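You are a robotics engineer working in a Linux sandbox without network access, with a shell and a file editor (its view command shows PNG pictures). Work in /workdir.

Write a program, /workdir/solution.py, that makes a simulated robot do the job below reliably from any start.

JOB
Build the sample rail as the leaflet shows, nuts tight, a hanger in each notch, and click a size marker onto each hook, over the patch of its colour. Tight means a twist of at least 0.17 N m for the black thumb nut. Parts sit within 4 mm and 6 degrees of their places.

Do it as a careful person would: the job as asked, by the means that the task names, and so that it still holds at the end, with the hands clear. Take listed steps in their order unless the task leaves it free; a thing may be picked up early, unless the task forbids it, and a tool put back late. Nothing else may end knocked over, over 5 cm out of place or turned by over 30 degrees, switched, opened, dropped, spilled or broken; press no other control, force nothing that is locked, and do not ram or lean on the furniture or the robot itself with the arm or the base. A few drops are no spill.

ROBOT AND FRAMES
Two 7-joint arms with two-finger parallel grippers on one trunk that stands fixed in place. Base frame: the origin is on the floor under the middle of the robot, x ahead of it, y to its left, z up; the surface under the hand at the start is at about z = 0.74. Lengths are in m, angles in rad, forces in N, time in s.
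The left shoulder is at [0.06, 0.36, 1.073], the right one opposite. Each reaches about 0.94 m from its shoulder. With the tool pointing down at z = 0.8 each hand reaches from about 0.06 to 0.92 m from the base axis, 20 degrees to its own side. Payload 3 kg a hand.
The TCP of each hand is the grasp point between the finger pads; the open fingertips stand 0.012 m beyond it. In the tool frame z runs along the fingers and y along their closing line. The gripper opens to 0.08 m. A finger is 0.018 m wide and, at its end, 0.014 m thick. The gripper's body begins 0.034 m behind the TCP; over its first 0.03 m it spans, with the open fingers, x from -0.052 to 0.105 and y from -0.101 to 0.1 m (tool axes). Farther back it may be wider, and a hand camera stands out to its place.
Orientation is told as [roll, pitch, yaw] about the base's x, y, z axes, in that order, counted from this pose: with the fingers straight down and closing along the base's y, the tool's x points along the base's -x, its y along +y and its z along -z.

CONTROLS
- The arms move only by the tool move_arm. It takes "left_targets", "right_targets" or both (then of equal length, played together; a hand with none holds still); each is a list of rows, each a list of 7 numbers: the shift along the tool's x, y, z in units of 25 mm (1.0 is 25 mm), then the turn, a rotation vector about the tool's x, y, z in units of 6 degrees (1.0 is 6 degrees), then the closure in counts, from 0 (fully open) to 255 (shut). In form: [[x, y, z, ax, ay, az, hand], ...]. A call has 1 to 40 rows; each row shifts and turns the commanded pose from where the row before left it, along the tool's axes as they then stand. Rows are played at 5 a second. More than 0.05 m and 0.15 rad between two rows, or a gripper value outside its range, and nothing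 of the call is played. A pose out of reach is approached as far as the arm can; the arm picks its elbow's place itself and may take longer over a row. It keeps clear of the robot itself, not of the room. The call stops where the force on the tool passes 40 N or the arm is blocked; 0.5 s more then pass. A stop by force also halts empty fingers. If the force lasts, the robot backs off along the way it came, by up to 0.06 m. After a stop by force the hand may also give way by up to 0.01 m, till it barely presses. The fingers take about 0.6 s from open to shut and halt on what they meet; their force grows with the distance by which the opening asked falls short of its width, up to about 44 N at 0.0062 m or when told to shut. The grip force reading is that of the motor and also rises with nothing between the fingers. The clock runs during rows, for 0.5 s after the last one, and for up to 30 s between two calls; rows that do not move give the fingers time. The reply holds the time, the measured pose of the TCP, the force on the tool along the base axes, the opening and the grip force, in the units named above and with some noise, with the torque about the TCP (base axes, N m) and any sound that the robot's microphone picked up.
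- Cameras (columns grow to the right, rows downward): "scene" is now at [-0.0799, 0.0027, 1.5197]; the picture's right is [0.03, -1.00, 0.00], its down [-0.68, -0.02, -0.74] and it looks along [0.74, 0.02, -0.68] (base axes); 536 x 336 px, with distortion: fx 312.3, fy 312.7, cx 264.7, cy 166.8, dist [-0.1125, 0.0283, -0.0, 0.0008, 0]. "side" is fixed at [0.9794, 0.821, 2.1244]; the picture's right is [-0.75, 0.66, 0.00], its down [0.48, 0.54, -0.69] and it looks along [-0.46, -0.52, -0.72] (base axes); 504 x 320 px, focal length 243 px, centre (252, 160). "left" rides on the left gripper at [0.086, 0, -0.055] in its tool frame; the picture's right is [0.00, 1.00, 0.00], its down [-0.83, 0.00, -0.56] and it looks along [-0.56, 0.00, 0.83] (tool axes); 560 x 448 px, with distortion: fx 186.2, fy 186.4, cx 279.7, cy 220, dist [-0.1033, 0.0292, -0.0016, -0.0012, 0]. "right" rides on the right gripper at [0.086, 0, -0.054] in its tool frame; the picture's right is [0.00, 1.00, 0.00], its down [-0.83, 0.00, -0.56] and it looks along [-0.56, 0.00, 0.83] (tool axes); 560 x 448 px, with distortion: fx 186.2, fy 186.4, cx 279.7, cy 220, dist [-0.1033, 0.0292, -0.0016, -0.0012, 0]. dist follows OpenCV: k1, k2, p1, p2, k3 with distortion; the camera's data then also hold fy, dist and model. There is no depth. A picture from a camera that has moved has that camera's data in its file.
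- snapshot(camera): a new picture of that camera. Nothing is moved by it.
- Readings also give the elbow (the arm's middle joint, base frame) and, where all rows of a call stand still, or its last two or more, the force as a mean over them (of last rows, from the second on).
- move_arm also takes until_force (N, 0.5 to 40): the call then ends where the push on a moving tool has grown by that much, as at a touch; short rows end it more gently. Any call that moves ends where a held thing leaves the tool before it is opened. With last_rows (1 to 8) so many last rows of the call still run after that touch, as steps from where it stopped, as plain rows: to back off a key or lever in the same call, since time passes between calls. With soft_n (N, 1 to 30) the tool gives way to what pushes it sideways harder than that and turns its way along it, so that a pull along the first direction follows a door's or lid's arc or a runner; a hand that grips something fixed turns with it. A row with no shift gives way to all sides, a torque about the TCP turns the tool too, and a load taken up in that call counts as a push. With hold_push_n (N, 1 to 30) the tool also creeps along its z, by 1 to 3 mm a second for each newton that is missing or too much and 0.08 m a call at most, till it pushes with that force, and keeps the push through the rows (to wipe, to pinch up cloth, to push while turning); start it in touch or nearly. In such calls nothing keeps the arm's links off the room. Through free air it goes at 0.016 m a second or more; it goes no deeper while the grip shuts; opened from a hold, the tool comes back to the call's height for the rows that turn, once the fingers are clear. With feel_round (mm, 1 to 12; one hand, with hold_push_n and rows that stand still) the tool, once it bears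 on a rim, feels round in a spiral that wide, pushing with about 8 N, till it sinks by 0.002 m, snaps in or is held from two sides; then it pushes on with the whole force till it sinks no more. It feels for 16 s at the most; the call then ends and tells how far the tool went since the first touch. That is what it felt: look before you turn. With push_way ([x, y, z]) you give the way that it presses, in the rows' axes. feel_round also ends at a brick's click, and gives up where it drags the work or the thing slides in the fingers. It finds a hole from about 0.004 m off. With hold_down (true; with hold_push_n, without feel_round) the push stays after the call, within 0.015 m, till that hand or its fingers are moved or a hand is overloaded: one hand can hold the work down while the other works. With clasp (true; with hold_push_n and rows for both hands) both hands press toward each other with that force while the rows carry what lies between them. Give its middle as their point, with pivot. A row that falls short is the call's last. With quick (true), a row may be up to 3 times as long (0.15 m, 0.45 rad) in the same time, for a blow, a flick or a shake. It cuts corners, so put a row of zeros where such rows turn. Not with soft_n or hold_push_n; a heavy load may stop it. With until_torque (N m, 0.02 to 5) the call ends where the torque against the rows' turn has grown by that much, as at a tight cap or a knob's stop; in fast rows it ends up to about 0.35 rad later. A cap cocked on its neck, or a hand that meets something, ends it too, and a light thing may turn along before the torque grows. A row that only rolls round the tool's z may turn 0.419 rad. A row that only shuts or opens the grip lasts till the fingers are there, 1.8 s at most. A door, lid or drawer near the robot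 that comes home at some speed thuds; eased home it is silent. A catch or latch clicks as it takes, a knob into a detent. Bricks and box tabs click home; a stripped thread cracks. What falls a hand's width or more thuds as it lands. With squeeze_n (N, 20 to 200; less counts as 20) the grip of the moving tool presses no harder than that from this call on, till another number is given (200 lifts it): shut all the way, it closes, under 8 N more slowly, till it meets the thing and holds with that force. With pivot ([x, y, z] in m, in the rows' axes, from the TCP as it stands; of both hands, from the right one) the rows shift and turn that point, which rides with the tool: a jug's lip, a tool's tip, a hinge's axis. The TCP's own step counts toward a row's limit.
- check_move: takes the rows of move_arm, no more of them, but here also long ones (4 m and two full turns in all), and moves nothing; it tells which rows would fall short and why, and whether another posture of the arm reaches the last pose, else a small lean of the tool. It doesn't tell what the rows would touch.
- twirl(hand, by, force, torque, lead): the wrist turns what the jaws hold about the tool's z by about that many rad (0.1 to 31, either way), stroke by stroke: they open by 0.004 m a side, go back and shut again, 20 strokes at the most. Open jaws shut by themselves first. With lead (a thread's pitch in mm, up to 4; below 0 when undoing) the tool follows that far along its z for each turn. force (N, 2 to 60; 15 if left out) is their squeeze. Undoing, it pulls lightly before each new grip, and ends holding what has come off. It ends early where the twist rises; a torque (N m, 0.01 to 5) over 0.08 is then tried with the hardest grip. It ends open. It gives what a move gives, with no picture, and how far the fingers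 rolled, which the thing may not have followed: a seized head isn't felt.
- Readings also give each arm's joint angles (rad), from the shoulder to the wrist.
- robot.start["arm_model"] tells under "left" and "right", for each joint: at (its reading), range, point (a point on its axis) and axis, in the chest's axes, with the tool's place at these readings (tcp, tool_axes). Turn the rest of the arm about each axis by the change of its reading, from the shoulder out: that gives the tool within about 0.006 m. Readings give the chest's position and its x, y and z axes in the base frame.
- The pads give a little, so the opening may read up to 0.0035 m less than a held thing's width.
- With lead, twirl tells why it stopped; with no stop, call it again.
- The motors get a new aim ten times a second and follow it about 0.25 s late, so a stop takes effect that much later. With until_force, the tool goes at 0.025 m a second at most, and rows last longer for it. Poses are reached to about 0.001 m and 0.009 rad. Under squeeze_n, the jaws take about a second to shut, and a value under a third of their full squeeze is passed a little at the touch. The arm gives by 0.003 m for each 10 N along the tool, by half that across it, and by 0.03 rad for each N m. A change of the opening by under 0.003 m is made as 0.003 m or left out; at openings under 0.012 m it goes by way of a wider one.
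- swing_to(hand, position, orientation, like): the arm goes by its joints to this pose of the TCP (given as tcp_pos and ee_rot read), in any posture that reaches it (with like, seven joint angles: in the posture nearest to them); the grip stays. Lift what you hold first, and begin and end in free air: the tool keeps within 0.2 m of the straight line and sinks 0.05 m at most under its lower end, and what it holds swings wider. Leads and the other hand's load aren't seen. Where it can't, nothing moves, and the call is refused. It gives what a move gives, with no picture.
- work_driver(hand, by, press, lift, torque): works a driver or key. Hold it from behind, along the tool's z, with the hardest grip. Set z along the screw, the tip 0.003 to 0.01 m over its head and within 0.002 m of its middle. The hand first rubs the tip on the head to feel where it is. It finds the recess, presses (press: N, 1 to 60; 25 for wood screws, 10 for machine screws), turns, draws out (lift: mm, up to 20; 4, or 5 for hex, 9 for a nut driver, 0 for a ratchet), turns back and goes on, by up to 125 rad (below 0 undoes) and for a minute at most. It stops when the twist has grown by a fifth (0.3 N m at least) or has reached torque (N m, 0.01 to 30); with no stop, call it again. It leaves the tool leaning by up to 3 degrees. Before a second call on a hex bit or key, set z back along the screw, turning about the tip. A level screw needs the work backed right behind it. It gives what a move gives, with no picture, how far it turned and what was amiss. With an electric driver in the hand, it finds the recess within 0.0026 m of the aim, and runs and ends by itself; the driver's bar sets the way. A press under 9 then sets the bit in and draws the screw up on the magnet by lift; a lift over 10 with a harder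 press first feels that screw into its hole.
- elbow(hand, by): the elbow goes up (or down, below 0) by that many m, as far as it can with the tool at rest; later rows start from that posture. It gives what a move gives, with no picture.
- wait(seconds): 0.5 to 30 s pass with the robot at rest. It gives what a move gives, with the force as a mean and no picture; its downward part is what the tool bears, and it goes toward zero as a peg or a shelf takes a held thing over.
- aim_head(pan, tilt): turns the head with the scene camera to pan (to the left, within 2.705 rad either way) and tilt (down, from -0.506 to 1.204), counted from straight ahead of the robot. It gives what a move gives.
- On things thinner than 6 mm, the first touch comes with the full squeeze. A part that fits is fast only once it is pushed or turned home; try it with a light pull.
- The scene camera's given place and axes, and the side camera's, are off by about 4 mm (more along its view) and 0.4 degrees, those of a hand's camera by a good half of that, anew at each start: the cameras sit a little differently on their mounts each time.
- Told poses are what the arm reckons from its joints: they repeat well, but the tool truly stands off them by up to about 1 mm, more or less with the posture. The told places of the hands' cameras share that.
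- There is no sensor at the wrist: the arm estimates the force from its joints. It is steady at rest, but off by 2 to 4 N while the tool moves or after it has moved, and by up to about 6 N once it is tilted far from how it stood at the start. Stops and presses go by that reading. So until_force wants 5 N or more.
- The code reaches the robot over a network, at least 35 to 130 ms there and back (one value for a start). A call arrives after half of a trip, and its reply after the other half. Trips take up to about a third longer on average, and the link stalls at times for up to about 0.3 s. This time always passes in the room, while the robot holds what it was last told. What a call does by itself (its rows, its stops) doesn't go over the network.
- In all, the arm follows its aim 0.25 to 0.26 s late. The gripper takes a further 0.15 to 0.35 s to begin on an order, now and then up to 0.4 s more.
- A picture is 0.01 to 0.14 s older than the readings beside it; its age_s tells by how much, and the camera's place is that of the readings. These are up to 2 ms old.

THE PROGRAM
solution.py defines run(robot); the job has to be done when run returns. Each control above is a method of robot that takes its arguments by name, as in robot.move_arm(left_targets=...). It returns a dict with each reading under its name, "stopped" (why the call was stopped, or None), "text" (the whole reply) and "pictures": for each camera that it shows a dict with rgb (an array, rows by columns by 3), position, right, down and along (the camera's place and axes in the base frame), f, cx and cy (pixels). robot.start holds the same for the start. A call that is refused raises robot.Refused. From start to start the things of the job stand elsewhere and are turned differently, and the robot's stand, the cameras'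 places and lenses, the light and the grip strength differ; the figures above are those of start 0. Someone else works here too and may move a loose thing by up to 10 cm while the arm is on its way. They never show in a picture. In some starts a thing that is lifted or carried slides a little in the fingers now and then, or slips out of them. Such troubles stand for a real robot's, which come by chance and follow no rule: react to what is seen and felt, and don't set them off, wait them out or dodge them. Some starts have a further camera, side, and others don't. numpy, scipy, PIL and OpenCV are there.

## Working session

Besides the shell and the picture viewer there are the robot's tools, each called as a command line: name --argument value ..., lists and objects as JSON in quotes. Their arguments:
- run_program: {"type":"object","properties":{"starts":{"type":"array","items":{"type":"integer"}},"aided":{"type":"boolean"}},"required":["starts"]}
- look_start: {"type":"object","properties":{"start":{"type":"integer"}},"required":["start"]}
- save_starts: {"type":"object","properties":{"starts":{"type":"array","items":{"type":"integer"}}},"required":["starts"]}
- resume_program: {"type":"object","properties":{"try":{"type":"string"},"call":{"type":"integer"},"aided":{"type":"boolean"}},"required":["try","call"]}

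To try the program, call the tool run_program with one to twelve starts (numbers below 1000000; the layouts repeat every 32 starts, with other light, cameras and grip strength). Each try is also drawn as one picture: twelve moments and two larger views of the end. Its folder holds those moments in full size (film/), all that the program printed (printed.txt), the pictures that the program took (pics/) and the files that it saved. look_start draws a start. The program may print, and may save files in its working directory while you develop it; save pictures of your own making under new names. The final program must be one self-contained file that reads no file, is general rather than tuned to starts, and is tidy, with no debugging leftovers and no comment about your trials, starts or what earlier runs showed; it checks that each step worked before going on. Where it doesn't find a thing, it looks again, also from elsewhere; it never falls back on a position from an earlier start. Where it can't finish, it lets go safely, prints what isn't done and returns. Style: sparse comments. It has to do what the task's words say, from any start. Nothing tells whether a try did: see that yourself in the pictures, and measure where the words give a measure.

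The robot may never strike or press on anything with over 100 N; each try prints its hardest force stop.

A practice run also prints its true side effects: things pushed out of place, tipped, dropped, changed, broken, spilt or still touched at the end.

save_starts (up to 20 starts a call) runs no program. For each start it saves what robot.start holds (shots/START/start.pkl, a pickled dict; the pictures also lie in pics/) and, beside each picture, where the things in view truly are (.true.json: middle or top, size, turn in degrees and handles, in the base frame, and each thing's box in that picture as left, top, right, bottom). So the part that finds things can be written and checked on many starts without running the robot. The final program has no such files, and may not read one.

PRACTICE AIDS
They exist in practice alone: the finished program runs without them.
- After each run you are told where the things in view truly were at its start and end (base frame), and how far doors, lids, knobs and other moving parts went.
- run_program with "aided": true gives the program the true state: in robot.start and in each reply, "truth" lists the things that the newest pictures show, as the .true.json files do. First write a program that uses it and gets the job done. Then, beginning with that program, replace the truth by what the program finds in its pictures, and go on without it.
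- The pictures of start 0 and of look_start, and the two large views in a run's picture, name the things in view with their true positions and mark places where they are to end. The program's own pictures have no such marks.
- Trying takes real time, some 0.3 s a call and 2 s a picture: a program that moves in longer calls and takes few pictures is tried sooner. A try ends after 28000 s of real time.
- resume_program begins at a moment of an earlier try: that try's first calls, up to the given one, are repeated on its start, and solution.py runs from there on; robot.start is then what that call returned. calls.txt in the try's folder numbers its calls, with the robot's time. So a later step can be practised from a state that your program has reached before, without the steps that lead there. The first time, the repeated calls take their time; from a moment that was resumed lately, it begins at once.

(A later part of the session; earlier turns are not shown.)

run_program --starts '[160,162,164,165,170,173,177,180,182,185,187,190]' --aided true

```text
start 160: the program ran to its end; ended at 905 s after 464 calls; force stops 1, the hardest at 89 N; side effects: none; picture: runs/020_start160/film.png
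truly, at the start (base frame, m): rail foot middle [0.762, 0.08, 0.759], turned 147.0 degrees; rail post middle [0.713, -0.25, 0.765], turned -90.0 degrees; rail post middle [0.713, -0.298, 0.765], turned -90.0 degrees; notched rail middle [0.731, -0.137, 0.749], turned -1.0 degrees; small hanger middle [0.734, 0.453, 0.812], turned 1.0 degrees; small hanger middle [0.734, 0.417, 0.812], turned 1.0 degrees; small hanger middle [0.735, 0.381, 0.812], turned 1.0 degrees; small hanger middle [0.736, 0.345, 0.812], turned 1.0 degrees; small hanger middle [0.737, 0.309, 0.812], turned 1.0 degrees; small hanger middle [0.738, 0.273, 0.812], turned 1.0 degrees; black thumb nut middle [0.832, -0.273, 0.754], turned -174.0 degrees; black thumb nut middle [0.85, -0.321, 0.754], turned -88.0 degrees; yellow size marker middle [0.897, -0.314, 0.756], turned 62.0 degrees; orange size marker middle [0.62, -0.355, 0.758], turned 0.0 degrees; red size marker middle [0.808, -0.382, 0.756], turned -32.0 degrees; purple size marker middle [0.68, -0.369, 0.756], turned -45.0 degrees
truly, at the end (base frame, m): rail foot middle [0.666, 0.054, 0.759], turned 94.0 degrees; rail post middle [0.677, -0.093, 0.842], turned 4.0 degrees; rail post middle [0.655, 0.202, 0.842], turned 4.0 degrees; notched rail middle [0.736, -0.14, 0.749], turned 178.0 degrees; small hanger middle [0.734, 0.453, 0.812], turned 1.0 degrees; small hanger middle [0.734, 0.417, 0.812], turned 1.0 degrees; small hanger middle [0.735, 0.381, 0.812], turned 1.0 degrees; small hanger middle [0.736, 0.345, 0.812], turned 1.0 degrees; small hanger middle [0.737, 0.309, 0.812], turned 1.0 degrees; small hanger middle [0.738, 0.273, 0.812], turned 1.0 degrees; black thumb nut middle [0.832, -0.273, 0.754], turned -174.0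 degrees; black thumb nut middle [0.85, -0.321, 0.754], turned -88.0 degrees; yellow size marker middle [0.897, -0.314, 0.756], turned 62.0 degrees; orange size marker middle [0.62, -0.355, 0.758], turned 0.0 degrees; red size marker middle [0.808, -0.382, 0.756], turned -32.0 degrees; purple size marker middle [0.68, -0.369, 0.756], turned -45.0 degrees
solution.py:1923: UserWarning: Gimbal lock detected. Setting third angle to zero since it is not possible to uniquely determine all angles.
  log('!!',*a); TROUBLES.append(' '.join(map(str,a)).replace('the ','').replace('arm was stopped: stopped in ','')[:60]); lost(a)
Not done: [('rail',)]
JUDGE ['nut[-190.0, -143.0, -175.0]a0t0', 'nut[-486.0, -143.0, -175.0]a0t0', 'rail[-198.0, -56.0, -169.0]a84t180', 'hanger0[313.0, -87.0, -60.0]a177t0'] {'pos': np.float64(0.9), 'ang': 0} ['post 1 - right row 3 (right hand): held thing left tool; com', 'rail - left hand cannot take rail over', 'rail - right row 9 (right hand): force on tool passed its li', 'rail - something is in way to rail', 'rail - left hand cannot take rail over', 'rail - something is in way to rail']

start 162: the program ran to its end; ended at 1948 s after 875 calls; force stops 0; side effects: none; picture: runs/020_start162/film.png
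truly, at the start (base frame, m): rail foot middle [0.72, 0.043, 0.759], turned -88.0 degrees; rail post middle [0.752, -0.25, 0.765], turned -92.0 degrees; rail post middle [0.75, -0.298, 0.765], turned -92.0 degrees; notched rail middle [0.795, -0.203, 0.765], turned -2.0 degrees; small hanger middle [0.829, 0.453, 0.812], turned -10.0 degrees; small hanger middle [0.822, 0.418, 0.812], turned -10.0 degrees; small hanger middle [0.816, 0.382, 0.812], turned -10.0 degrees; small hanger middle [0.809, 0.347, 0.812], turned -10.0 degrees; small hanger middle [0.803, 0.311, 0.812], turned -10.0 degrees; small hanger middle [0.797, 0.276, 0.812], turned -10.0 degrees; black thumb nut middle [0.904, -0.253, 0.754], turned 178.0 degrees; black thumb nut middle [0.807, -0.385, 0.754], turned -18.0 degrees; yellow size marker middle [0.8, -0.339, 0.756], turned -90.0 degrees; orange size marker middle [0.631, -0.303, 0.756], turned 37.0 degrees; red size marker middle [0.872, -0.359, 0.758], turned -2.0 degrees; purple size marker middle [0.768, -0.41, 0.75], turned -162.0 degrees
truly, at the end (base frame, m): rail foot middle [0.722, 0.019, 0.759], turned -87.0 degrees; rail post middle [0.715, 0.167, 0.842], turned 3.0 degrees; rail post middle [0.73, -0.129, 0.842], turned 2.0 degrees; notched rail middle [0.722, 0.019, 0.918], turned 93.0 degrees; small hanger middle [0.716, 0.119, 0.872], turned 4.0 degrees; small hanger middle [0.718, 0.08, 0.872], turned 4.0 degrees; small hanger middle [0.721, 0.039, 0.872], turned 4.0 degrees; small hanger middle [0.724, 0.0, 0.872], turned 3.0 degrees; small hanger middle [0.726, -0.041, 0.872], turned 4.0 degrees; small hanger middle [0.728, -0.08, 0.872], turned 4.0 degrees; black thumb nut middle [0.73, -0.129, 0.929], turned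 137.0 degrees; black thumb nut middle [0.715, 0.167, 0.929], turned -4.0 degrees; yellow size marker middle [0.716, 0.119, 0.94], turned 4.0 degrees; orange size marker middle [0.718, 0.08, 0.94], turned -176.0 degrees; red size marker middle [0.721, 0.039, 0.94], turned 3.0 degrees; purple size marker middle [0.724, 0.0, 0.94], turned 3.0 degrees
Not done: [('rail',)]
JUDGE ['blue unseen', 'green unseen'] {'pos': np.float64(1.4), 'ang': 1} ['nut 1 - there is no clear way for right arm', 'nut 1 - nut is not where it should be', 'review - rail is not where it should be', 'rail - no rail is to be seen', 'rail - no rail is to be seen', 'rail - no rail is to be seen']

start 164: the program ran to its end; ended at 1774 s after 842 calls; force stops 0; side effects: none; picture: runs/020_start164/film.png
truly, at the start (base frame, m): rail foot middle [0.739, -0.099, 0.759], turned 164.0 degrees; rail post middle [0.697, -0.351, 0.765], turned -87.0 degrees; rail post middle [0.699, -0.399, 0.765], turned -87.0 degrees; notched rail middle [0.736, -0.301, 0.765], turned 3.0 degrees; small hanger middle [0.745, 0.36, 0.812], turned 19.0 degrees; small hanger middle [0.757, 0.326, 0.812], turned 19.0 degrees; small hanger middle [0.768, 0.292, 0.812], turned 19.0 degrees; small hanger middle [0.78, 0.258, 0.812], turned 19.0 degrees; small hanger middle [0.792, 0.224, 0.812], turned 19.0 degrees; small hanger middle [0.804, 0.19, 0.812], turned 19.0 degrees; black thumb nut middle [0.867, -0.333, 0.754], turned -56.0 degrees; black thumb nut middle [0.83, -0.488, 0.748], turned 21.0 degrees; yellow size marker middle [0.771, -0.452, 0.758], turned 3.0 degrees; orange size marker middle [0.582, -0.395, 0.756], turned 125.0 degrees; red size marker middle [0.831, -0.391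, 0.756], turned 27.0 degrees; purple size marker middle [0.63, -0.467, 0.756], turned -20.0 degrees
truly, at the end (base frame, m): rail foot middle [0.641, -0.011, 0.759], turned 100.0 degrees; rail post middle [0.666, -0.157, 0.842], turned 9.0 degrees; rail post middle [0.615, 0.134, 0.842], turned 9.0 degrees; notched rail middle [0.64, -0.011, 0.918], turned 100.0 degrees; small hanger middle [0.637, 0.01, 0.872], turned -170.0 degrees; small hanger middle [0.643, -0.03, 0.872], turned -170.0 degrees; small hanger middle [0.768, 0.292, 0.812], turned 19.0 degrees; small hanger middle [0.779, 0.268, 0.812], turned 19.0 degrees; small hanger middle [0.651, -0.069, 0.872], turned -170.0 degrees; small hanger middle [0.658, -0.109, 0.872], turned -170.0 degrees; black thumb nut middle [0.615, 0.134, 0.929], turned -7.0 degrees; black thumb nut middle [0.666, -0.157, 0.929], turned -59.0 degrees; yellow size marker middle [0.658, -0.109, 0.94], turned 10.0 degrees; orange size marker middle [0.651, -0.069, 0.94], turned -170.0 degrees; red size marker middle [0.643, -0.03, 0.94], turned 10.0 degrees; purple size marker middle [0.637, 0.01, 0.94], turned 10.0 degrees
JUDGE ['hanger4[-39.0, 0.0, 0.0]a0t0', 'blue unseen', 'hanger5[-79.0, 0.0, 0.0]a0t0', 'green unseen'] {'pos': np.float64(1.6), 'ang': 1} ['hanger 2 - left row 4 (left hand): held thing left tool; com', 'hanger 2 - no grip on hanger will do', 'hanger 3 - no grip on hanger will do', 'hanger 4 - no grip on hanger will do', 'hanger 4 - no grip on hanger will do', 'hanger 4 - no grip on hanger will do']

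start 165: the program ran to its end; ended at 2220 s after 1110 calls; force stops 0; side effects: none; picture: runs/020_start165/film.png
truly, at the start (base frame, m): rail foot middle [0.796, 0.074, 0.759], turned -167.0 degrees; rail post middle [0.766, -0.179, 0.765], turned -99.0 degrees; rail post middle [0.759, -0.226, 0.765], turned -99.0 degrees; notched rail middle [0.816, -0.138, 0.765], turned -9.0 degrees; small hanger middle [0.82, 0.512, 0.812], turned -14.0 degrees; small hanger middle [0.811, 0.477, 0.812], turned -14.0 degrees; small hanger middle [0.802, 0.442, 0.812], turned -14.0 degrees; small hanger middle [0.794, 0.407, 0.812], turned -14.0 degrees; small hanger middle [0.785, 0.372, 0.812], turned -14.0 degrees; small hanger middle [0.776, 0.337, 0.812], turned -14.0 degrees; black thumb nut middle [0.894, -0.194, 0.754], turned -148.0 degrees; black thumb nut middle [0.882, -0.256, 0.754], turned 15.0 degrees; yellow size marker middle [0.827, -0.308, 0.756], turned 79.0 degrees; orange size marker middle [0.635, -0.239, 0.756], turned 57.0 degrees; red size marker middle [0.861, -0.324, 0.756], turned -92.0 degrees; purple size marker middle [0.712, -0.291, 0.756], turned 76.0 degrees
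truly, at the end (base frame, m): rail foot middle [0.686, 0.104, 0.759], turned 99.0 degrees; rail post middle [0.71, -0.041, 0.842], turned 9.0 degrees; rail post middle [0.662, 0.25, 0.842], turned -82.0 degrees; notched rail middle [0.686, 0.106, 0.918], turned 100.0 degrees; small hanger middle [0.668, 0.205, 0.872], turned -170.0 degrees; small hanger middle [0.675, 0.165, 0.872], turned -170.0 degrees; small hanger middle [0.682, 0.125, 0.872], turned -170.0 degrees; small hanger middle [0.69, 0.085, 0.872], turned -170.0 degrees; small hanger middle [0.696, 0.047, 0.872], turned -170.0 degrees; small hanger middle [0.703, 0.007, 0.872], turned -170.0 degrees; black thumb nut middle [0.71, -0.041, 0.929], turned -104.0 degrees; black thumb nut middle [0.662, 0.25, 0.929], turned 93.0 degrees; yellow size marker middle [0.703, 0.007, 0.94], turned 10.0 degrees; orange size marker middle [0.696, 0.047, 0.94], turned -170.0 degrees; red size marker middle [0.69, 0.085, 0.94], turned -170.0 degrees; purple size marker middle [0.682, 0.125, 0.94], turned 10.0 degrees
JUDGE ['blue unseen', 'green unseen'] {'pos': np.float64(3.2), 'ang': 1} ['foot - foot does not come into place', 'marker 5 - right arm was stopped: out of reach', 'marker 5 - no green is to be seen', 'marker 5 - no green is to be seen', "SKIP ('marker', 5)"]

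start 170: the program ran to its end; ended at 2779 s after 1325 calls; force stops 1, the hardest at 40 N; side effects: none; picture: runs/020_start170/film.png
truly, at the start (base frame, m): rail foot middle [0.689, -0.063, 0.759], turned -104.0 degrees; rail post middle [0.713, -0.35, 0.765], turned -90.0 degrees; rail post middle [0.713, -0.398, 0.765], turned -90.0 degrees; notched rail middle [0.755, -0.302, 0.765], turned 0.0 degrees; small hanger middle [0.712, 0.37, 0.812], turned 3.0 degrees; small hanger middle [0.714, 0.334, 0.812], turned 3.0 degrees; small hanger middle [0.715, 0.298, 0.812], turned 3.0 degrees; small hanger middle [0.717, 0.262, 0.812], turned 3.0 degrees; small hanger middle [0.719, 0.226, 0.812], turned 3.0 degrees; small hanger middle [0.72, 0.19, 0.812], turned 3.0 degrees; black thumb nut middle [0.844, -0.391, 0.754], turned 9.0 degrees; yellow size marker middle [0.643, -0.492, 0.754], turned 118.0 degrees; orange size marker middle [0.578, -0.382, 0.753], turned 135.0 degrees; red size marker middle [0.879, -0.472, 0.756], turned 42.0 degrees; purple size marker middle [0.694, -0.5, 0.752], turned 80.0 degrees; blue size marker middle [0.896, -0.425, 0.756], turned -58.0 degrees
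truly, at the end (base frame, m): rail foot middle [0.654, -0.023, 0.759], turned 93.0 degrees; rail post middle [0.661, -0.17, 0.842], turned 2.0 degrees; rail post middle [0.647, 0.125, 0.842], turned 1.0 degrees; notched rail middle [0.654, -0.022, 0.918], turned 93.0 degrees; small hanger middle [0.653, -0.002, 0.872], turned -177.0 degrees; small hanger middle [0.656, -0.042, 0.872], turned -177.0 degrees; small hanger middle [0.715, 0.302, 0.813], turned 3.0 degrees; small hanger middle [0.719, 0.282, 0.824], turned 3.0 degrees; small hanger middle [0.658, -0.081, 0.872], turned -177.0 degrees; small hanger middle [0.66, -0.121, 0.872], turned -178.0 degrees; black thumb nut middle [0.661, -0.17, 0.929], turned -103.0 degrees; black thumb nut middle [0.647, 0.125, 0.929], turned 40.0 degrees; yellow size marker middle [0.66, -0.121, 0.94], turned 2.0 degrees; orange size marker middle [0.658, -0.081, 0.94], turned -177.0 degrees; red size marker middle [0.656, -0.042, 0.94], turned 3.0 degrees; purple size marker middle [0.653, -0.002, 0.94], turned -178.0 degrees
JUDGE ['hanger4[-39.0, -0.0, -0.0]a0t0', 'blue unseen', 'hanger5[-79.0, -0.0, -0.0]a0t0', 'green unseen'] {'pos': np.float64(2.1), 'ang': 2} ['foot - foot is not between pads', 'foot - something is in way to foot', 'foot - foot did not follow', 'nut 1 - right row 4 (right hand): held thing left tool; comm', 'nut 2 - nut is not where it should be', 'nut 2 - right row 13 (right hand): held thing left tool; com']

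start 173: the program ran to its end; ended at 581 s after 287 calls; force stops 0; side effects: none; picture: runs/020_start173/film.png
truly, at the start (base frame, m): rail foot middle [0.758, 0.043, 0.759], turned 125.0 degrees; rail post middle [0.717, -0.252, 0.765], turned -87.0 degrees; rail post middle [0.72, -0.3, 0.765], turned -87.0 degrees; notched rail middle [0.757, -0.202, 0.765], turned 3.0 degrees; small hanger middle [0.743, 0.461, 0.812], turned 17.0 degrees; small hanger middle [0.754, 0.427, 0.812], turned 17.0 degrees; small hanger middle [0.764, 0.392, 0.812], turned 17.0 degrees; small hanger middle [0.775, 0.358, 0.812], turned 17.0 degrees; small hanger middle [0.785, 0.324, 0.812], turned 17.0 degrees; small hanger middle [0.796, 0.289, 0.812], turned 17.0 degrees; black thumb nut middle [0.869, -0.243, 0.754], turned -177.0 degrees; black thumb nut middle [0.851, -0.301, 0.754], turned -35.0 degrees; yellow size marker middle [0.791, -0.354, 0.758], turned 3.0 degrees; orange size marker middle [0.582, -0.261, 0.753], turned 55.0 degrees; red size marker middle [0.845, -0.351, 0.758], turned 3.0 degrees; purple size marker middle [0.732, -0.353, 0.756], turned -128.0 degrees
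truly, at the end (base frame, m): rail foot middle [0.651, 0.016, 0.759], turned 100.0 degrees; rail post middle [0.678, -0.129, 0.842], turned 10.0 degrees; rail post middle [0.727, -0.3, 0.765], turned -89.0 degrees; notched rail middle [0.757, -0.202, 0.765], turned 3.0 degrees; small hanger middle [0.743, 0.461, 0.812], turned 17.0 degrees; small hanger middle [0.754, 0.427, 0.812], turned 17.0 degrees; small hanger middle [0.764, 0.392, 0.812], turned 17.0 degrees; small hanger middle [0.775, 0.358, 0.812], turned 17.0 degrees; small hanger middle [0.785, 0.324, 0.812], turned 17.0 degrees; small hanger middle [0.796, 0.289, 0.812], turned 17.0 degrees; black thumb nut middle [0.869, -0.243, 0.754], turned -177.0 degrees; black thumb nut middle [0.851, -0.301, 0.754], turned -35.0 degrees; yellow size marker middle [0.791, -0.354, 0.758], turned 3.0 degrees; orange size marker middle [0.582, -0.261, 0.753], turned 55.0 degrees; red size marker middle [0.845, -0.351, 0.758], turned 3.0 degrees; purple size marker middle [0.732, -0.353, 0.756], turned -128.0 degrees
solution.py:1923: UserWarning: Gimbal lock detected. Setting third angle to zero since it is not possible to uniquely determine all angles.
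  log('!!',*a); TROUBLES.append(' '.join(map(str,a)).replace('the ','').replace('arm was stopped: stopped in ','')[:60]); lost(a)
Not done: [('post', 2)]
JUDGE ['nut[-145.0, -170.0, -175.0]a0t0', 'post[-295.0, -1.0, 0.0]a0t0', 'nut[-441.0, -170.0, -175.0]a0t0', 'rail[-233.0, -67.0, -153.0]a83t0'] {'pos': np.float64(1.5), 'ang': 0} ['post 2 - there is no clear way for right arm', 'post 2 - right row 3 (right hand): held thing left tool; com', 'post 2 - right row 3 (right hand): held thing left tool; com', 'post 2 - right row 3 (right hand): held thing left tool; com', 'post 2 - there is no clear way for right arm', "SKIP ('post', 2)"]

start 177: the program ran to its end; ended at 2339 s after 1147 calls; force stops 0; side effects: none; picture: runs/020_start177/film.png
truly, at the start (base frame, m): rail foot middle [0.758, -0.096, 0.759], turned -7.0 degrees; rail post middle [0.713, -0.35, 0.765], turned -90.0 degrees; rail post middle [0.713, -0.398, 0.765], turned -90.0 degrees; notched rail middle [0.755, -0.302, 0.765], turned 0.0 degrees; small hanger middle [0.784, 0.338, 0.812], turned 10.0 degrees; small hanger middle [0.79, 0.302, 0.812], turned 10.0 degrees; small hanger middle [0.796, 0.267, 0.812], turned 10.0 degrees; small hanger middle [0.803, 0.231, 0.812], turned 10.0 degrees; small hanger middle [0.809, 0.196, 0.812], turned 10.0 degrees; small hanger middle [0.815, 0.16, 0.812], turned 10.0 degrees; black thumb nut middle [0.856, -0.359, 0.754], turned 48.0 degrees; black thumb nut middle [0.87, -0.476, 0.754], turned -170.0 degrees; yellow size marker middle [0.782, -0.455, 0.758], turned 0.0 degrees; orange size marker middle [0.591, -0.386, 0.756], turned -112.0 degrees; red size marker middle [0.665, -0.494, 0.753], turned -100.0 degrees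; purple size marker middle [0.692, -0.437, 0.756], turned -95.0 degrees
truly, at the end (base frame, m): rail foot middle [0.645, -0.067, 0.759], turned 86.0 degrees; rail post middle [0.636, -0.215, 0.842], turned -5.0 degrees; rail post middle [0.656, 0.08, 0.842], turned -4.0 degrees; notched rail middle [0.648, -0.067, 0.918], turned 86.0 degrees; small hanger middle [0.655, 0.032, 0.873], turned 176.0 degrees; small hanger middle [0.652, -0.008, 0.873], turned 176.0 degrees; small hanger middle [0.65, -0.046, 0.873], turned 176.0 degrees; small hanger middle [0.641, -0.168, 0.873], turned 175.0 degrees; small hanger middle [0.645, -0.088, 0.873], turned 176.0 degrees; small hanger middle [0.644, -0.126, 0.873], turned 176.0 degrees; black thumb nut middle [0.637, -0.215, 0.929], turned 122.0 degrees; black thumb nut middle [0.657, 0.079, 0.929], turned -79.0 degrees; yellow size marker middle [0.642, -0.168, 0.94], turned -5.0 degrees; orange size marker middle [0.645, -0.126, 0.94], turned -4.0 degrees; red size marker middle [0.665, -0.494, 0.753], turned -100.0 degrees; purple size marker middle [0.65, -0.046, 0.94], turned -4.0 degrees
JUDGE ['yellow[-1.0, -4.0, 0.0]a1t1', 'orange[1.0, -4.0, 0.0]a0t1', 'red[-405.0, -50.0, -187.0]a84t87', 'blue unseen'] {'pos': np.float64(3.9), 'ang': 1} ['hanger 0 - no grip on hanger will do', 'hanger 0 - no grip on hanger will do', 'marker 1 - there is no clear way for right arm', 'marker 2 - no red is to be seen', 'marker 2 - no red is to be seen', 'marker 2 - no red is to be seen']

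start 180: the program ran to its end; ended at 2490 s after 1237 calls; force stops 0; side effects: none; picture: runs/020_start180/film.png
truly, at the start (base frame, m): rail foot middle [0.756, 0.102, 0.759], turned 176.0 degrees; rail post middle [0.694, -0.21, 0.765], turned -85.0 degrees; rail post middle [0.698, -0.258, 0.765], turned -85.0 degrees; notched rail middle [0.693, -0.148, 0.765], turned -171.0 degrees; small hanger middle [0.789, 0.513, 0.812], turned -19.0 degrees; small hanger middle [0.777, 0.479, 0.812], turned -19.0 degrees; small hanger middle [0.765, 0.445, 0.812], turned -19.0 degrees; small hanger middle [0.753, 0.411, 0.812], turned -19.0 degrees; small hanger middle [0.742, 0.377, 0.812], turned -19.0 degrees; small hanger middle [0.73, 0.342, 0.812], turned -19.0 degrees; black thumb nut middle [0.822, -0.193, 0.754], turned 14.0 degrees; black thumb nut middle [0.875, -0.191, 0.754], turned -71.0 degrees; yellow size marker middle [0.772, -0.309, 0.758], turned 5.0 degrees; orange size marker middle [0.611, -0.323, 0.758], turned 5.0 degrees; red size marker middle [0.866, -0.292, 0.756], turned -65.0 degrees; purple size marker middle [0.657, -0.302, 0.756], turned 5.0 degrees
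truly, at the end (base frame, m): rail foot middle [0.641, 0.06, 0.759], turned 82.0 degrees; rail post middle [0.621, -0.087, 0.842], turned -8.0 degrees; rail post middle [0.662, 0.206, 0.842], turned -100.0 degrees; notched rail middle [0.642, 0.061, 0.918], turned -98.0 degrees; small hanger middle [0.65, 0.122, 0.872], turned 173.0 degrees; small hanger middle [0.698, 0.267, 0.752], turned 93.0 degrees; small hanger middle [0.645, 0.082, 0.872], turned 173.0 degrees; small hanger middle [0.638, 0.039, 0.872], turned 172.0 degrees; small hanger middle [0.634, 0.0, 0.872], turned 172.0 degrees; small hanger middle [0.629, -0.038, 0.872], turned 172.0 degrees; black thumb nut middle [0.621, -0.087, 0.929], turned 61.0 degrees; black thumb nut middle [0.662, 0.206, 0.929], turned -28.0 degrees; yellow size marker middle [0.629, -0.038, 0.94], turned -8.0 degrees; orange size marker middle [0.634, 0.0, 0.94], turned -9.0 degrees; red size marker middle [0.638, 0.039, 0.94], turned -7.0 degrees; purple size marker middle [0.645, 0.082, 0.94], turned 173.0 degrees
solution.py:1923: UserWarning: Gimbal lock detected. Setting third angle to zero since it is not possible to uniquely determine all angles.
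  log('!!',*a); TROUBLES.append(' '.join(map(str,a)).replace('the ','').replace('arm was stopped: stopped in ','')[:60]); lost(a)
JUDGE ['blue unseen', 'hanger5[-37.0, -0.0, 0.0]a1t0', 'green unseen'] {'pos': np.float64(2.7), 'ang': 2} ['post 2 - right row 7 (right hand): held thing left tool; com', 'nut 2 - right row 6 (right hand): held thing left tool; comm', 'hanger 4 - left row 24 (left hand): held thing left tool; co', 'hanger 5 - no hanger is to be seen', 'hanger 5 - no hanger is to be seen', 'hanger 5 - no hanger is to be seen']

start 182: the program ran to its end; ended at 1903 s after 928 calls; force stops 0; side effects: none; picture: runs/020_start182/film.png
truly, at the start (base frame, m): rail foot middle [0.746, 0.077, 0.759], turned 159.0 degrees; rail post middle [0.705, -0.139, 0.765], turned -90.0 degrees; rail post middle [0.705, -0.187, 0.765], turned -90.0 degrees; notched rail middle [0.747, -0.091, 0.765], turned 0.0 degrees; small hanger middle [0.7, 0.567, 0.812], turned 16.0 degrees; small hanger middle [0.709, 0.533, 0.812], turned 16.0 degrees; small hanger middle [0.719, 0.498, 0.812], turned 16.0 degrees; small hanger middle [0.729, 0.463, 0.812], turned 16.0 degrees; small hanger middle [0.738, 0.428, 0.812], turned 16.0 degrees; small hanger middle [0.748, 0.394, 0.812], turned 16.0 degrees; black thumb nut middle [0.837, -0.252, 0.754], turned -152.0 degrees; black thumb nut middle [0.857, -0.192, 0.754], turned 180.0 degrees; yellow size marker middle [0.851, -0.153, 0.756], turned -94.0 degrees; orange size marker middle [0.612, -0.225, 0.756], turned -105.0 degrees; red size marker middle [0.882, -0.271, 0.756], turned 2.0 degrees; purple size marker middle [0.698, -0.293, 0.748], turned 179.0 degrees
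truly, at the end (base frame, m): rail foot middle [0.649, 0.133, 0.759], turned 99.0 degrees; rail post middle [0.673, -0.013, 0.842], turned 9.0 degrees; rail post middle [0.624, 0.279, 0.842], turned -82.0 degrees; notched rail middle [0.648, 0.134, 0.918], turned 100.0 degrees; small hanger middle [0.638, 0.194, 0.872], turned -170.0 degrees; small hanger middle [0.645, 0.156, 0.872], turned -170.0 degrees; small hanger middle [0.733, 0.354, 0.812], turned 91.0 degrees; small hanger middle [0.652, 0.116, 0.872], turned -170.0 degrees; small hanger middle [0.659, 0.076, 0.872], turned -170.0 degrees; small hanger middle [0.666, 0.036, 0.872], turned -170.0 degrees; black thumb nut middle [0.624, 0.279, 0.929], turned -20.0 degrees; black thumb nut middle [0.673, -0.013, 0.929], turned 166.0 degrees; yellow size marker middle [0.666, 0.036, 0.94], turned 10.0 degrees; orange size marker middle [0.659, 0.076, 0.94], turned 10.0 degrees; red size marker middle [0.652, 0.116, 0.94], turned -170.0 degrees; purple size marker middle [0.645, 0.156, 0.94], turned -170.0 degrees
JUDGE ['blue unseen', 'hanger5[-38.0, 1.0, -0.0]a1t0', 'green unseen'] {'pos': np.float64(3.4), 'ang': 1} ['hanger 3 - left row 16 (left hand): held thing left tool; co', 'hanger 5 - no hanger is to be seen', 'hanger 5 - no hanger is to be seen', 'hanger 5 - no hanger is to be seen', "SKIP ('hanger', 5)"]

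start 185: the program ran to its end; ended at 1608 s after 759 calls; force stops 0; side effects: none; picture: runs/020_start185/film.png
truly, at the start (base frame, m): rail foot middle [0.65, 0.039, 0.759], turned 86.0 degrees; rail post middle [0.713, -0.25, 0.765], turned -90.0 degrees; rail post middle [0.713, -0.298, 0.765], turned -90.0 degrees; notched rail middle [0.755, -0.202, 0.765], turned 0.0 degrees; small hanger middle [0.779, 0.464, 0.812], turned -18.0 degrees; small hanger middle [0.768, 0.429, 0.812], turned -18.0 degrees; small hanger middle [0.756, 0.395, 0.812], turned -18.0 degrees; small hanger middle [0.745, 0.361, 0.812], turned -18.0 degrees; small hanger middle [0.734, 0.327, 0.812], turned -18.0 degrees; small hanger middle [0.722, 0.293, 0.812], turned -18.0 degrees; black thumb nut middle [0.865, -0.248, 0.754], turned 180.0 degrees; black thumb nut middle [0.865, -0.302, 0.754], turned 180.0 degrees; yellow size marker middle [0.734, -0.409, 0.75], turned 7.0 degrees; orange size marker middle [0.926, -0.372, 0.754], turned 108.0 degrees; red size marker middle [0.836, -0.355, 0.758], turned 0.0 degrees; purple size marker middle [0.674, -0.355, 0.758], turned 0.0 degrees
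truly, at the end (base frame, m): rail foot middle [0.646, 0.012, 0.759], turned 86.0 degrees; rail post middle [0.637, -0.136, 0.842], turned -4.0 degrees; rail post middle [0.657, 0.161, 0.842], turned -4.0 degrees; notched rail middle [0.649, 0.012, 0.918], turned 86.0 degrees; small hanger middle [0.656, 0.113, 0.873], turned 176.0 degrees; small hanger middle [0.653, 0.072, 0.873], turned 176.0 degrees; small hanger middle [0.65, 0.033, 0.873], turned 176.0 degrees; small hanger middle [0.647, -0.006, 0.873], turned 175.0 degrees; small hanger middle [0.644, -0.048, 0.873], turned 176.0 degrees; small hanger middle [0.64, -0.086, 0.873], turned 175.0 degrees; black thumb nut middle [0.638, -0.136, 0.929], turned 163.0 degrees; black thumb nut middle [0.658, 0.161, 0.929], turned -132.0 degrees; yellow size marker middle [0.641, -0.086, 0.94], turned -5.0 degrees; orange size marker middle [0.645, -0.048, 0.94], turned -4.0 degrees; red size marker middle [0.648, -0.006, 0.94], turned -5.0 degrees; purple size marker middle [0.65, 0.033, 0.94], turned -4.0 degrees
truly, parts that move: dispatch carton front flap turns from -90 (shut) to 60 (open) degrees: 6 at the start, 6 to 6 on the way, 6 at the end
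JUDGE ['blue unseen', 'green unseen'] {'pos': np.float64(3.9), 'ang': 1} ['marker 1 - no grip on orange will do']

start 187: the program ran to its end; ended at 1984 s after 972 calls; force stops 0; side effects: none; picture: runs/020_start187/film.png
truly, at the start (base frame, m): rail foot middle [0.744, 0.056, 0.759], turned 146.0 degrees; rail post middle [0.713, -0.25, 0.765], turned -90.0 degrees; rail post middle [0.713, -0.298, 0.765], turned -90.0 degrees; notched rail middle [0.755, -0.202, 0.765], turned 0.0 degrees; small hanger middle [0.731, 0.45, 0.812], turned -12.0 degrees; small hanger middle [0.724, 0.415, 0.812], turned -12.0 degrees; small hanger middle [0.716, 0.38, 0.812], turned -12.0 degrees; small hanger middle [0.709, 0.345, 0.812], turned -12.0 degrees; small hanger middle [0.702, 0.31, 0.812], turned -12.0 degrees; small hanger middle [0.694, 0.274, 0.812], turned -12.0 degrees; black thumb nut middle [0.837, -0.243, 0.754], turned 37.0 degrees; black thumb nut middle [0.875, -0.395, 0.748], turned -132.0 degrees; yellow size marker middle [0.725, -0.337, 0.756], turned 168.0 degrees; orange size marker middle [0.622, -0.339, 0.756], turned -130.0 degrees; red size marker middle [0.799, -0.365, 0.756], turned -40.0 degrees; purple size marker middle [0.674, -0.355, 0.758], turned 0.0 degrees
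truly, at the end (base frame, m): rail foot middle [0.663, 0.024, 0.759], turned 104.0 degrees; rail post middle [0.699, -0.119, 0.842], turned 14.0 degrees; rail post middle [0.629, 0.168, 0.842], turned 13.0 degrees; notched rail middle [0.667, 0.025, 0.918], turned 104.0 degrees; small hanger middle [0.643, 0.123, 0.873], turned -166.0 degrees; small hanger middle [0.652, 0.084, 0.873], turned -166.0 degrees; small hanger middle [0.662, 0.044, 0.873], turned -166.0 degrees; small hanger middle [0.671, 0.006, 0.873], turned -166.0 degrees; small hanger middle [0.681, -0.034, 0.873], turned -166.0 degrees; small hanger middle [0.69, -0.073, 0.873], turned -166.0 degrees; black thumb nut middle [0.631, 0.168, 0.929], turned 26.0 degrees; black thumb nut middle [0.701, -0.118, 0.929], turned -31.0 degrees; yellow size marker middle [0.691, -0.073, 0.94], turned 15.0 degrees; orange size marker middle [0.682, -0.034, 0.94], turned -166.0 degrees; red size marker middle [0.672, 0.007, 0.94], turned 14.0 degrees; purple size marker middle [0.663, 0.044, 0.94], turned 15.0 degrees
Not done: [('rail',)]
JUDGE ['rail[0.0, -4.0, -0.0]a0t1', 'orange[-1.0, -4.0, -0.0]a0t1', 'red[1.0, -5.0, -0.0]a0t1', 'hanger3[-0.0, -4.0, 1.0]a0t1'] {'pos': np.float64(3.8), 'ang': 1} ['tight nut 2 - nut is not where it should be', 'review - rail is not where it should be', 'rail - no grip on rail will do', 'rail - no grip on rail will do', 'rail - no grip on rail will do', "SKIP ('rail',)"]

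start 190: the program ran to its end; ended at 1709 s after 830 calls; force stops 0; side effects: none; picture: runs/020_start190/film.png
truly, at the start (base frame, m): rail foot middle [0.754, 0.007, 0.759], turned 152.0 degrees; rail post middle [0.713, -0.25, 0.765], turned -90.0 degrees; rail post middle [0.713, -0.298, 0.765], turned -90.0 degrees; notched rail middle [0.755, -0.202, 0.765], turned 0.0 degrees; small hanger middle [0.746, 0.468, 0.812], turned 15.0 degrees; small hanger middle [0.755, 0.433, 0.812], turned 15.0 degrees; small hanger middle [0.764, 0.398, 0.812], turned 15.0 degrees; small hanger middle [0.773, 0.363, 0.812], turned 15.0 degrees; small hanger middle [0.782, 0.328, 0.812], turned 15.0 degrees; small hanger middle [0.791, 0.293, 0.812], turned 15.0 degrees; black thumb nut middle [0.739, -0.342, 0.754], turned -23.0 degrees; black thumb nut middle [0.875, -0.243, 0.754], turned 70.0 degrees; yellow size marker middle [0.782, -0.355, 0.758], turned 0.0 degrees; orange size marker middle [0.603, -0.356, 0.756], turned 47.0 degrees; red size marker middle [0.836, -0.355, 0.758], turned 0.0 degrees; purple size marker middle [0.653, -0.341, 0.756], turned -161.0 degrees
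truly, at the end (base frame, m): rail foot middle [0.668, 0.026, 0.759], turned 89.0 degrees; rail post middle [0.664, -0.122, 0.842], turned -1.0 degrees; rail post middle [0.671, 0.174, 0.842], turned -2.0 degrees; notched rail middle [0.668, 0.027, 0.918], turned 89.0 degrees; small hanger middle [0.671, 0.126, 0.872], turned 179.0 degrees; small hanger middle [0.67, 0.087, 0.872], turned 178.0 degrees; small hanger middle [0.668, 0.046, 0.872], turned 179.0 degrees; small hanger middle [0.667, 0.007, 0.872], turned 179.0 degrees; small hanger middle [0.666, -0.031, 0.872], turned 178.0 degrees; small hanger middle [0.665, -0.072, 0.872], turned 178.0 degrees; black thumb nut middle [0.664, -0.122, 0.929], turned 22.0 degrees; black thumb nut middle [0.671, 0.174, 0.929], turned 86.0 degrees; yellow size marker middle [0.665, -0.072, 0.94], turned -2.0 degrees; orange size marker middle [0.666, -0.031, 0.94], turned 178.0 degrees; red size marker middle [0.688, -0.036, 0.757], turned 19.0 degrees; purple size marker middle [0.668, 0.046, 0.94], turned 179.0 degrees
JUDGE ['red[-42.0, -21.0, -183.0]a20t90', 'blue unseen', 'green unseen'] {'pos': np.float64(3.1), 'ang': 1} ['marker 2 - right row 14 (right hand): held thing left tool; ', 'marker 2 - red is not where it should be', 'marker 2 - red is not where it should be', 'marker 2 - red is not where it should be', 'marker 2 - red is not where it should be', "SKIP ('marker', 2)"]
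```

```bash
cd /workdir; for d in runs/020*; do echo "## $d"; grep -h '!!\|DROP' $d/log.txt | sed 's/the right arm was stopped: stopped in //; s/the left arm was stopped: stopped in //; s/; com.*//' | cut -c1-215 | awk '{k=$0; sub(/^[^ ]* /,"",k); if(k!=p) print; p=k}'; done
```

```text
## runs/020_start160
382#233p42 !! post 1 - row 3 (right hand): the held thing left the tool; the commanded pose is now the measured one
384#235p43   DROP post from [620.3, -250.1, 765.0] [-0.3, 90.0, 0.0] at [620.2, -251.4, 791.1] [89.8, 89.7, 90.4] truth [([713, -251, 765], -90.0, 90), ([713, -298, 765], -90.0, 90)]
595#337p70 !! rail - the left hand cannot take the rail over
599#339p70 !! rail - row 9 (right hand): the force on the tool passed its limit at 89 N (the readings are from after the stop); the commanded pose is now the measured one
698#376p82 !! rail - something is in the way to the rail
805#416p95 !! rail - the left hand cannot take the rail over
896#457p108 !! rail - something is in the way to the rail
896#457p108 !! SKIP rail
## runs/020_start162
307#150p43 !! nut 1 - there is no clear way for the right arm
372#179p53 !! nut 1 - the nut is not where it should be
1585#735p171 !! review - the rail is not where it should be
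1702#778p189 !! rail - no rail is to be seen
1942#869p225 !! SKIP rail
## runs/020_start164
868#327p71 !! hanger 2 - row 4 (left hand): the held thing left the tool; the commanded pose is now the measured one
870#329p72   DROP hanger from [779.3, 257.4, 863.7] [-0.0, 0.0, 19.1] at [778.2, 256.0, 979.7] [-0.1, -0.3, 19.8] truth []
913#350p79 !! hanger 2 - no grip on the hanger will do
1002#396p91 !! hanger 3 - no grip on the hanger will do
1091#442p103 !! hanger 4 - no grip on the hanger will do
1175#481p117 !! SKIP hanger 4
1218#501p124 !! hanger 5 - no grip on the hanger will do
1341#554p144 !! SKIP hanger 5
## runs/020_start165
575#323p55 !! foot - the foot does not come into place
2123#1058p211 !! marker 5 - the right arm was stopped: out of reach
2161#1075p216 !! marker 5 - no green is to be seen
2192#1091p221 !! SKIP marker 5
## runs/020_start170
146#67p12 !! foot - the foot is not between the pads
302#140p26 !! foot - something is in the way to the foot
438#206p39 !! foot - the foot did not follow
808#417p86 !! nut 1 - row 4 (right hand): the held thing left the tool; the commanded pose is now the measured one
810#419p87   DROP nut from [865.8, -348.0, 754.0] [0.0, -0.0, -0.0] at [867.1, -348.0, 939.2] [-0.4, 0.1, -0.2] truth [([866, -348, 754], -166.0, 0), ([844, -391, 754], 9.0, 0)]
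1106#488p106 !! nut 2 - the nut is not where it should be
1178#525p116 !! nut 2 - row 13 (right hand): the held thing left the tool; the commanded pose is now the measured one
1181#527p117   DROP nut from [829.9, -445.0, 754.0] [0.0, -0.0, 0.0] at [723.2, -112.8, 947.8] [-0.2, 0.1, 52.4] truth [([661, -170, 929], -103.0, 0), ([741, -172, 746], 77.0, 0)]
1586#670p146 !! hanger 2 - row 4 (left hand): the held thing left the tool; the commanded pose is now the measured one
1588#672p147   DROP hanger from [716.2, 262.0, 864.7] [-0.0, 0.0, 3.1] at [716.0, 262.6, 1029.9] [-0.4, 0.0, 3.0] truth [([719, 283, 824], 3.0, 20)]
1650#699p155 !! hanger 2 - something is in the way to the hanger
1749#747p167 !! hanger 3 - no grip on the hanger will do
1837#789p179 !! hanger 4 - no grip on the hanger will do
1931#832p193 !! SKIP hanger 4
1973#851p200 !! hanger 5 - no grip on the hanger will do
2063#894p214 !! SKIP hanger 5
## runs/020_start173
222#117p25 !! post 2 - there is no clear way for the right arm
307#160p36 !! post 2 - row 3 (right hand): the held thing left the tool; the commanded pose is now the measured one
309#162p37   DROP post from [626.3, -303.1, 765.0] [-1.9, 90.0, 0.0] at [626.3, -302.9, 911.7] [-90.0, 89.9, -88.2] truth [([678, -129, 842], 10.0, 0), ([724, -300, 765], -88.0, 90)]
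396#197p47 !! post 2 - row 3 (right hand): the held thing left the tool; the commanded pose is now the measured one
398#199p48   DROP post from [630.9, -302.0, 765.0] [-1.4, 90.0, 0.0] at [631.0, -302.0, 789.5] [89.9, 89.8, 91.5] truth [([678, -129, 842], 10.0, 0), ([724, -299, 765], -88.0, 90)]
486#237p58 !! post 2 - row 3 (right hand): the held thing left the tool; the commanded pose is now the measured one
488#239p59   DROP post from [631.1, -301.7, 765.0] [-1.3, 90.0, 0.0] at [631.1, -302.6, 911.3] [-90.1, 89.9, -88.6] truth [([678, -129, 842], 10.0, 0), ([726, -300, 765], -89.0, 90)]
564#272p69 !! post 2 - there is no clear way for the right arm
564#272p69 !! SKIP post 2
## runs/020_start177
970#361p76 !! hanger 0 - no grip on the hanger will do
1535#661p146 !! marker 1 - there is no clear way for the right arm
1695#753p167 !! marker 2 - no red is to be seen
2270#1108p240 !! SKIP marker 2
## runs/020_start180
332#182p35 !! post 2 - row 7 (right hand): the held thing left the tool; the commanded pose is now the measured one
334#184p36   DROP post from [606.0, -265.3, 765.0] [-4.8, 90.0, 0.0] at [591.7, -267.4, 1060.3] [89.9, 89.9, 94.6] truth [([620, -87, 842], -8.0, 0), ([678, -260, 765], -85.0, 90)]
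741#331p72 !! nut 2 - row 6 (right hand): the held thing left the tool; the commanded pose is now the measured one
743#333p73   DROP nut from [875.1, -191.1, 754.0] [-0.0, 0.0, -0.0] at [835.6, -116.7, 911.3] [-0.4, 0.0, 5.3] truth [([621, -87, 929], 58.0, 0), ([847, -207, 754], -22.0, 180)]
1206#505p111 !! hanger 4 - row 24 (left hand): the held thing left the tool; the commanded pose is now the measured one
1208#507p112   DROP hanger from [778.9, 478.8, 863.4] [-0.2, 0.0, -18.8] at [728.8, 256.2, 1097.9] [-19.8, -6.3, 98.2] truth [([698, 267, 752], 93.0, 90)]
1346#573p136 !! hanger 5 - no hanger is to be seen
1523#657p168 !! SKIP hanger 5
1936#904p223 !! marker 2 - the marker does not come to stand upright
## runs/020_start182
890#341p76 !! hanger 3 - row 16 (left hand): the held thing left the tool; the commanded pose is now the measured one
892#343p77   DROP hanger from [721.1, 499.0, 864.7] [0.0, -0.0, 15.5] at [725.1, 335.6, 950.7] [-14.7, 0.1, 101.9] truth []
1075#441p109 !! hanger 5 - no hanger is to be seen
1243#518p141 !! SKIP hanger 5
## runs/020_start185
1104#437p98 !! marker 1 - no grip on the orange will do
## runs/020_start187
802#287p63 !! tight nut 2 - the nut is not where it should be
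1753#862p184 !! review - the rail is not where it should be
1829#896p195 !! rail - no grip on the rail will do
1975#965p217 !! SKIP rail
## runs/020_start190
1183#542p117 !! marker 2 - row 14 (right hand): the held thing left the tool; the commanded pose is now the measured one
1185#544p118   DROP red from [835.5, -355.8, 758.0] [-0.0, 0.0, 179.6] at [693.2, -50.2, 992.8] [0.2, -0.0, 178.4] truth [([688, -36, 757], 19.0, 90)]
1238#567p126 !! marker 2 - the red is not where it should be
1672#811p191 !! SKIP marker 2
```

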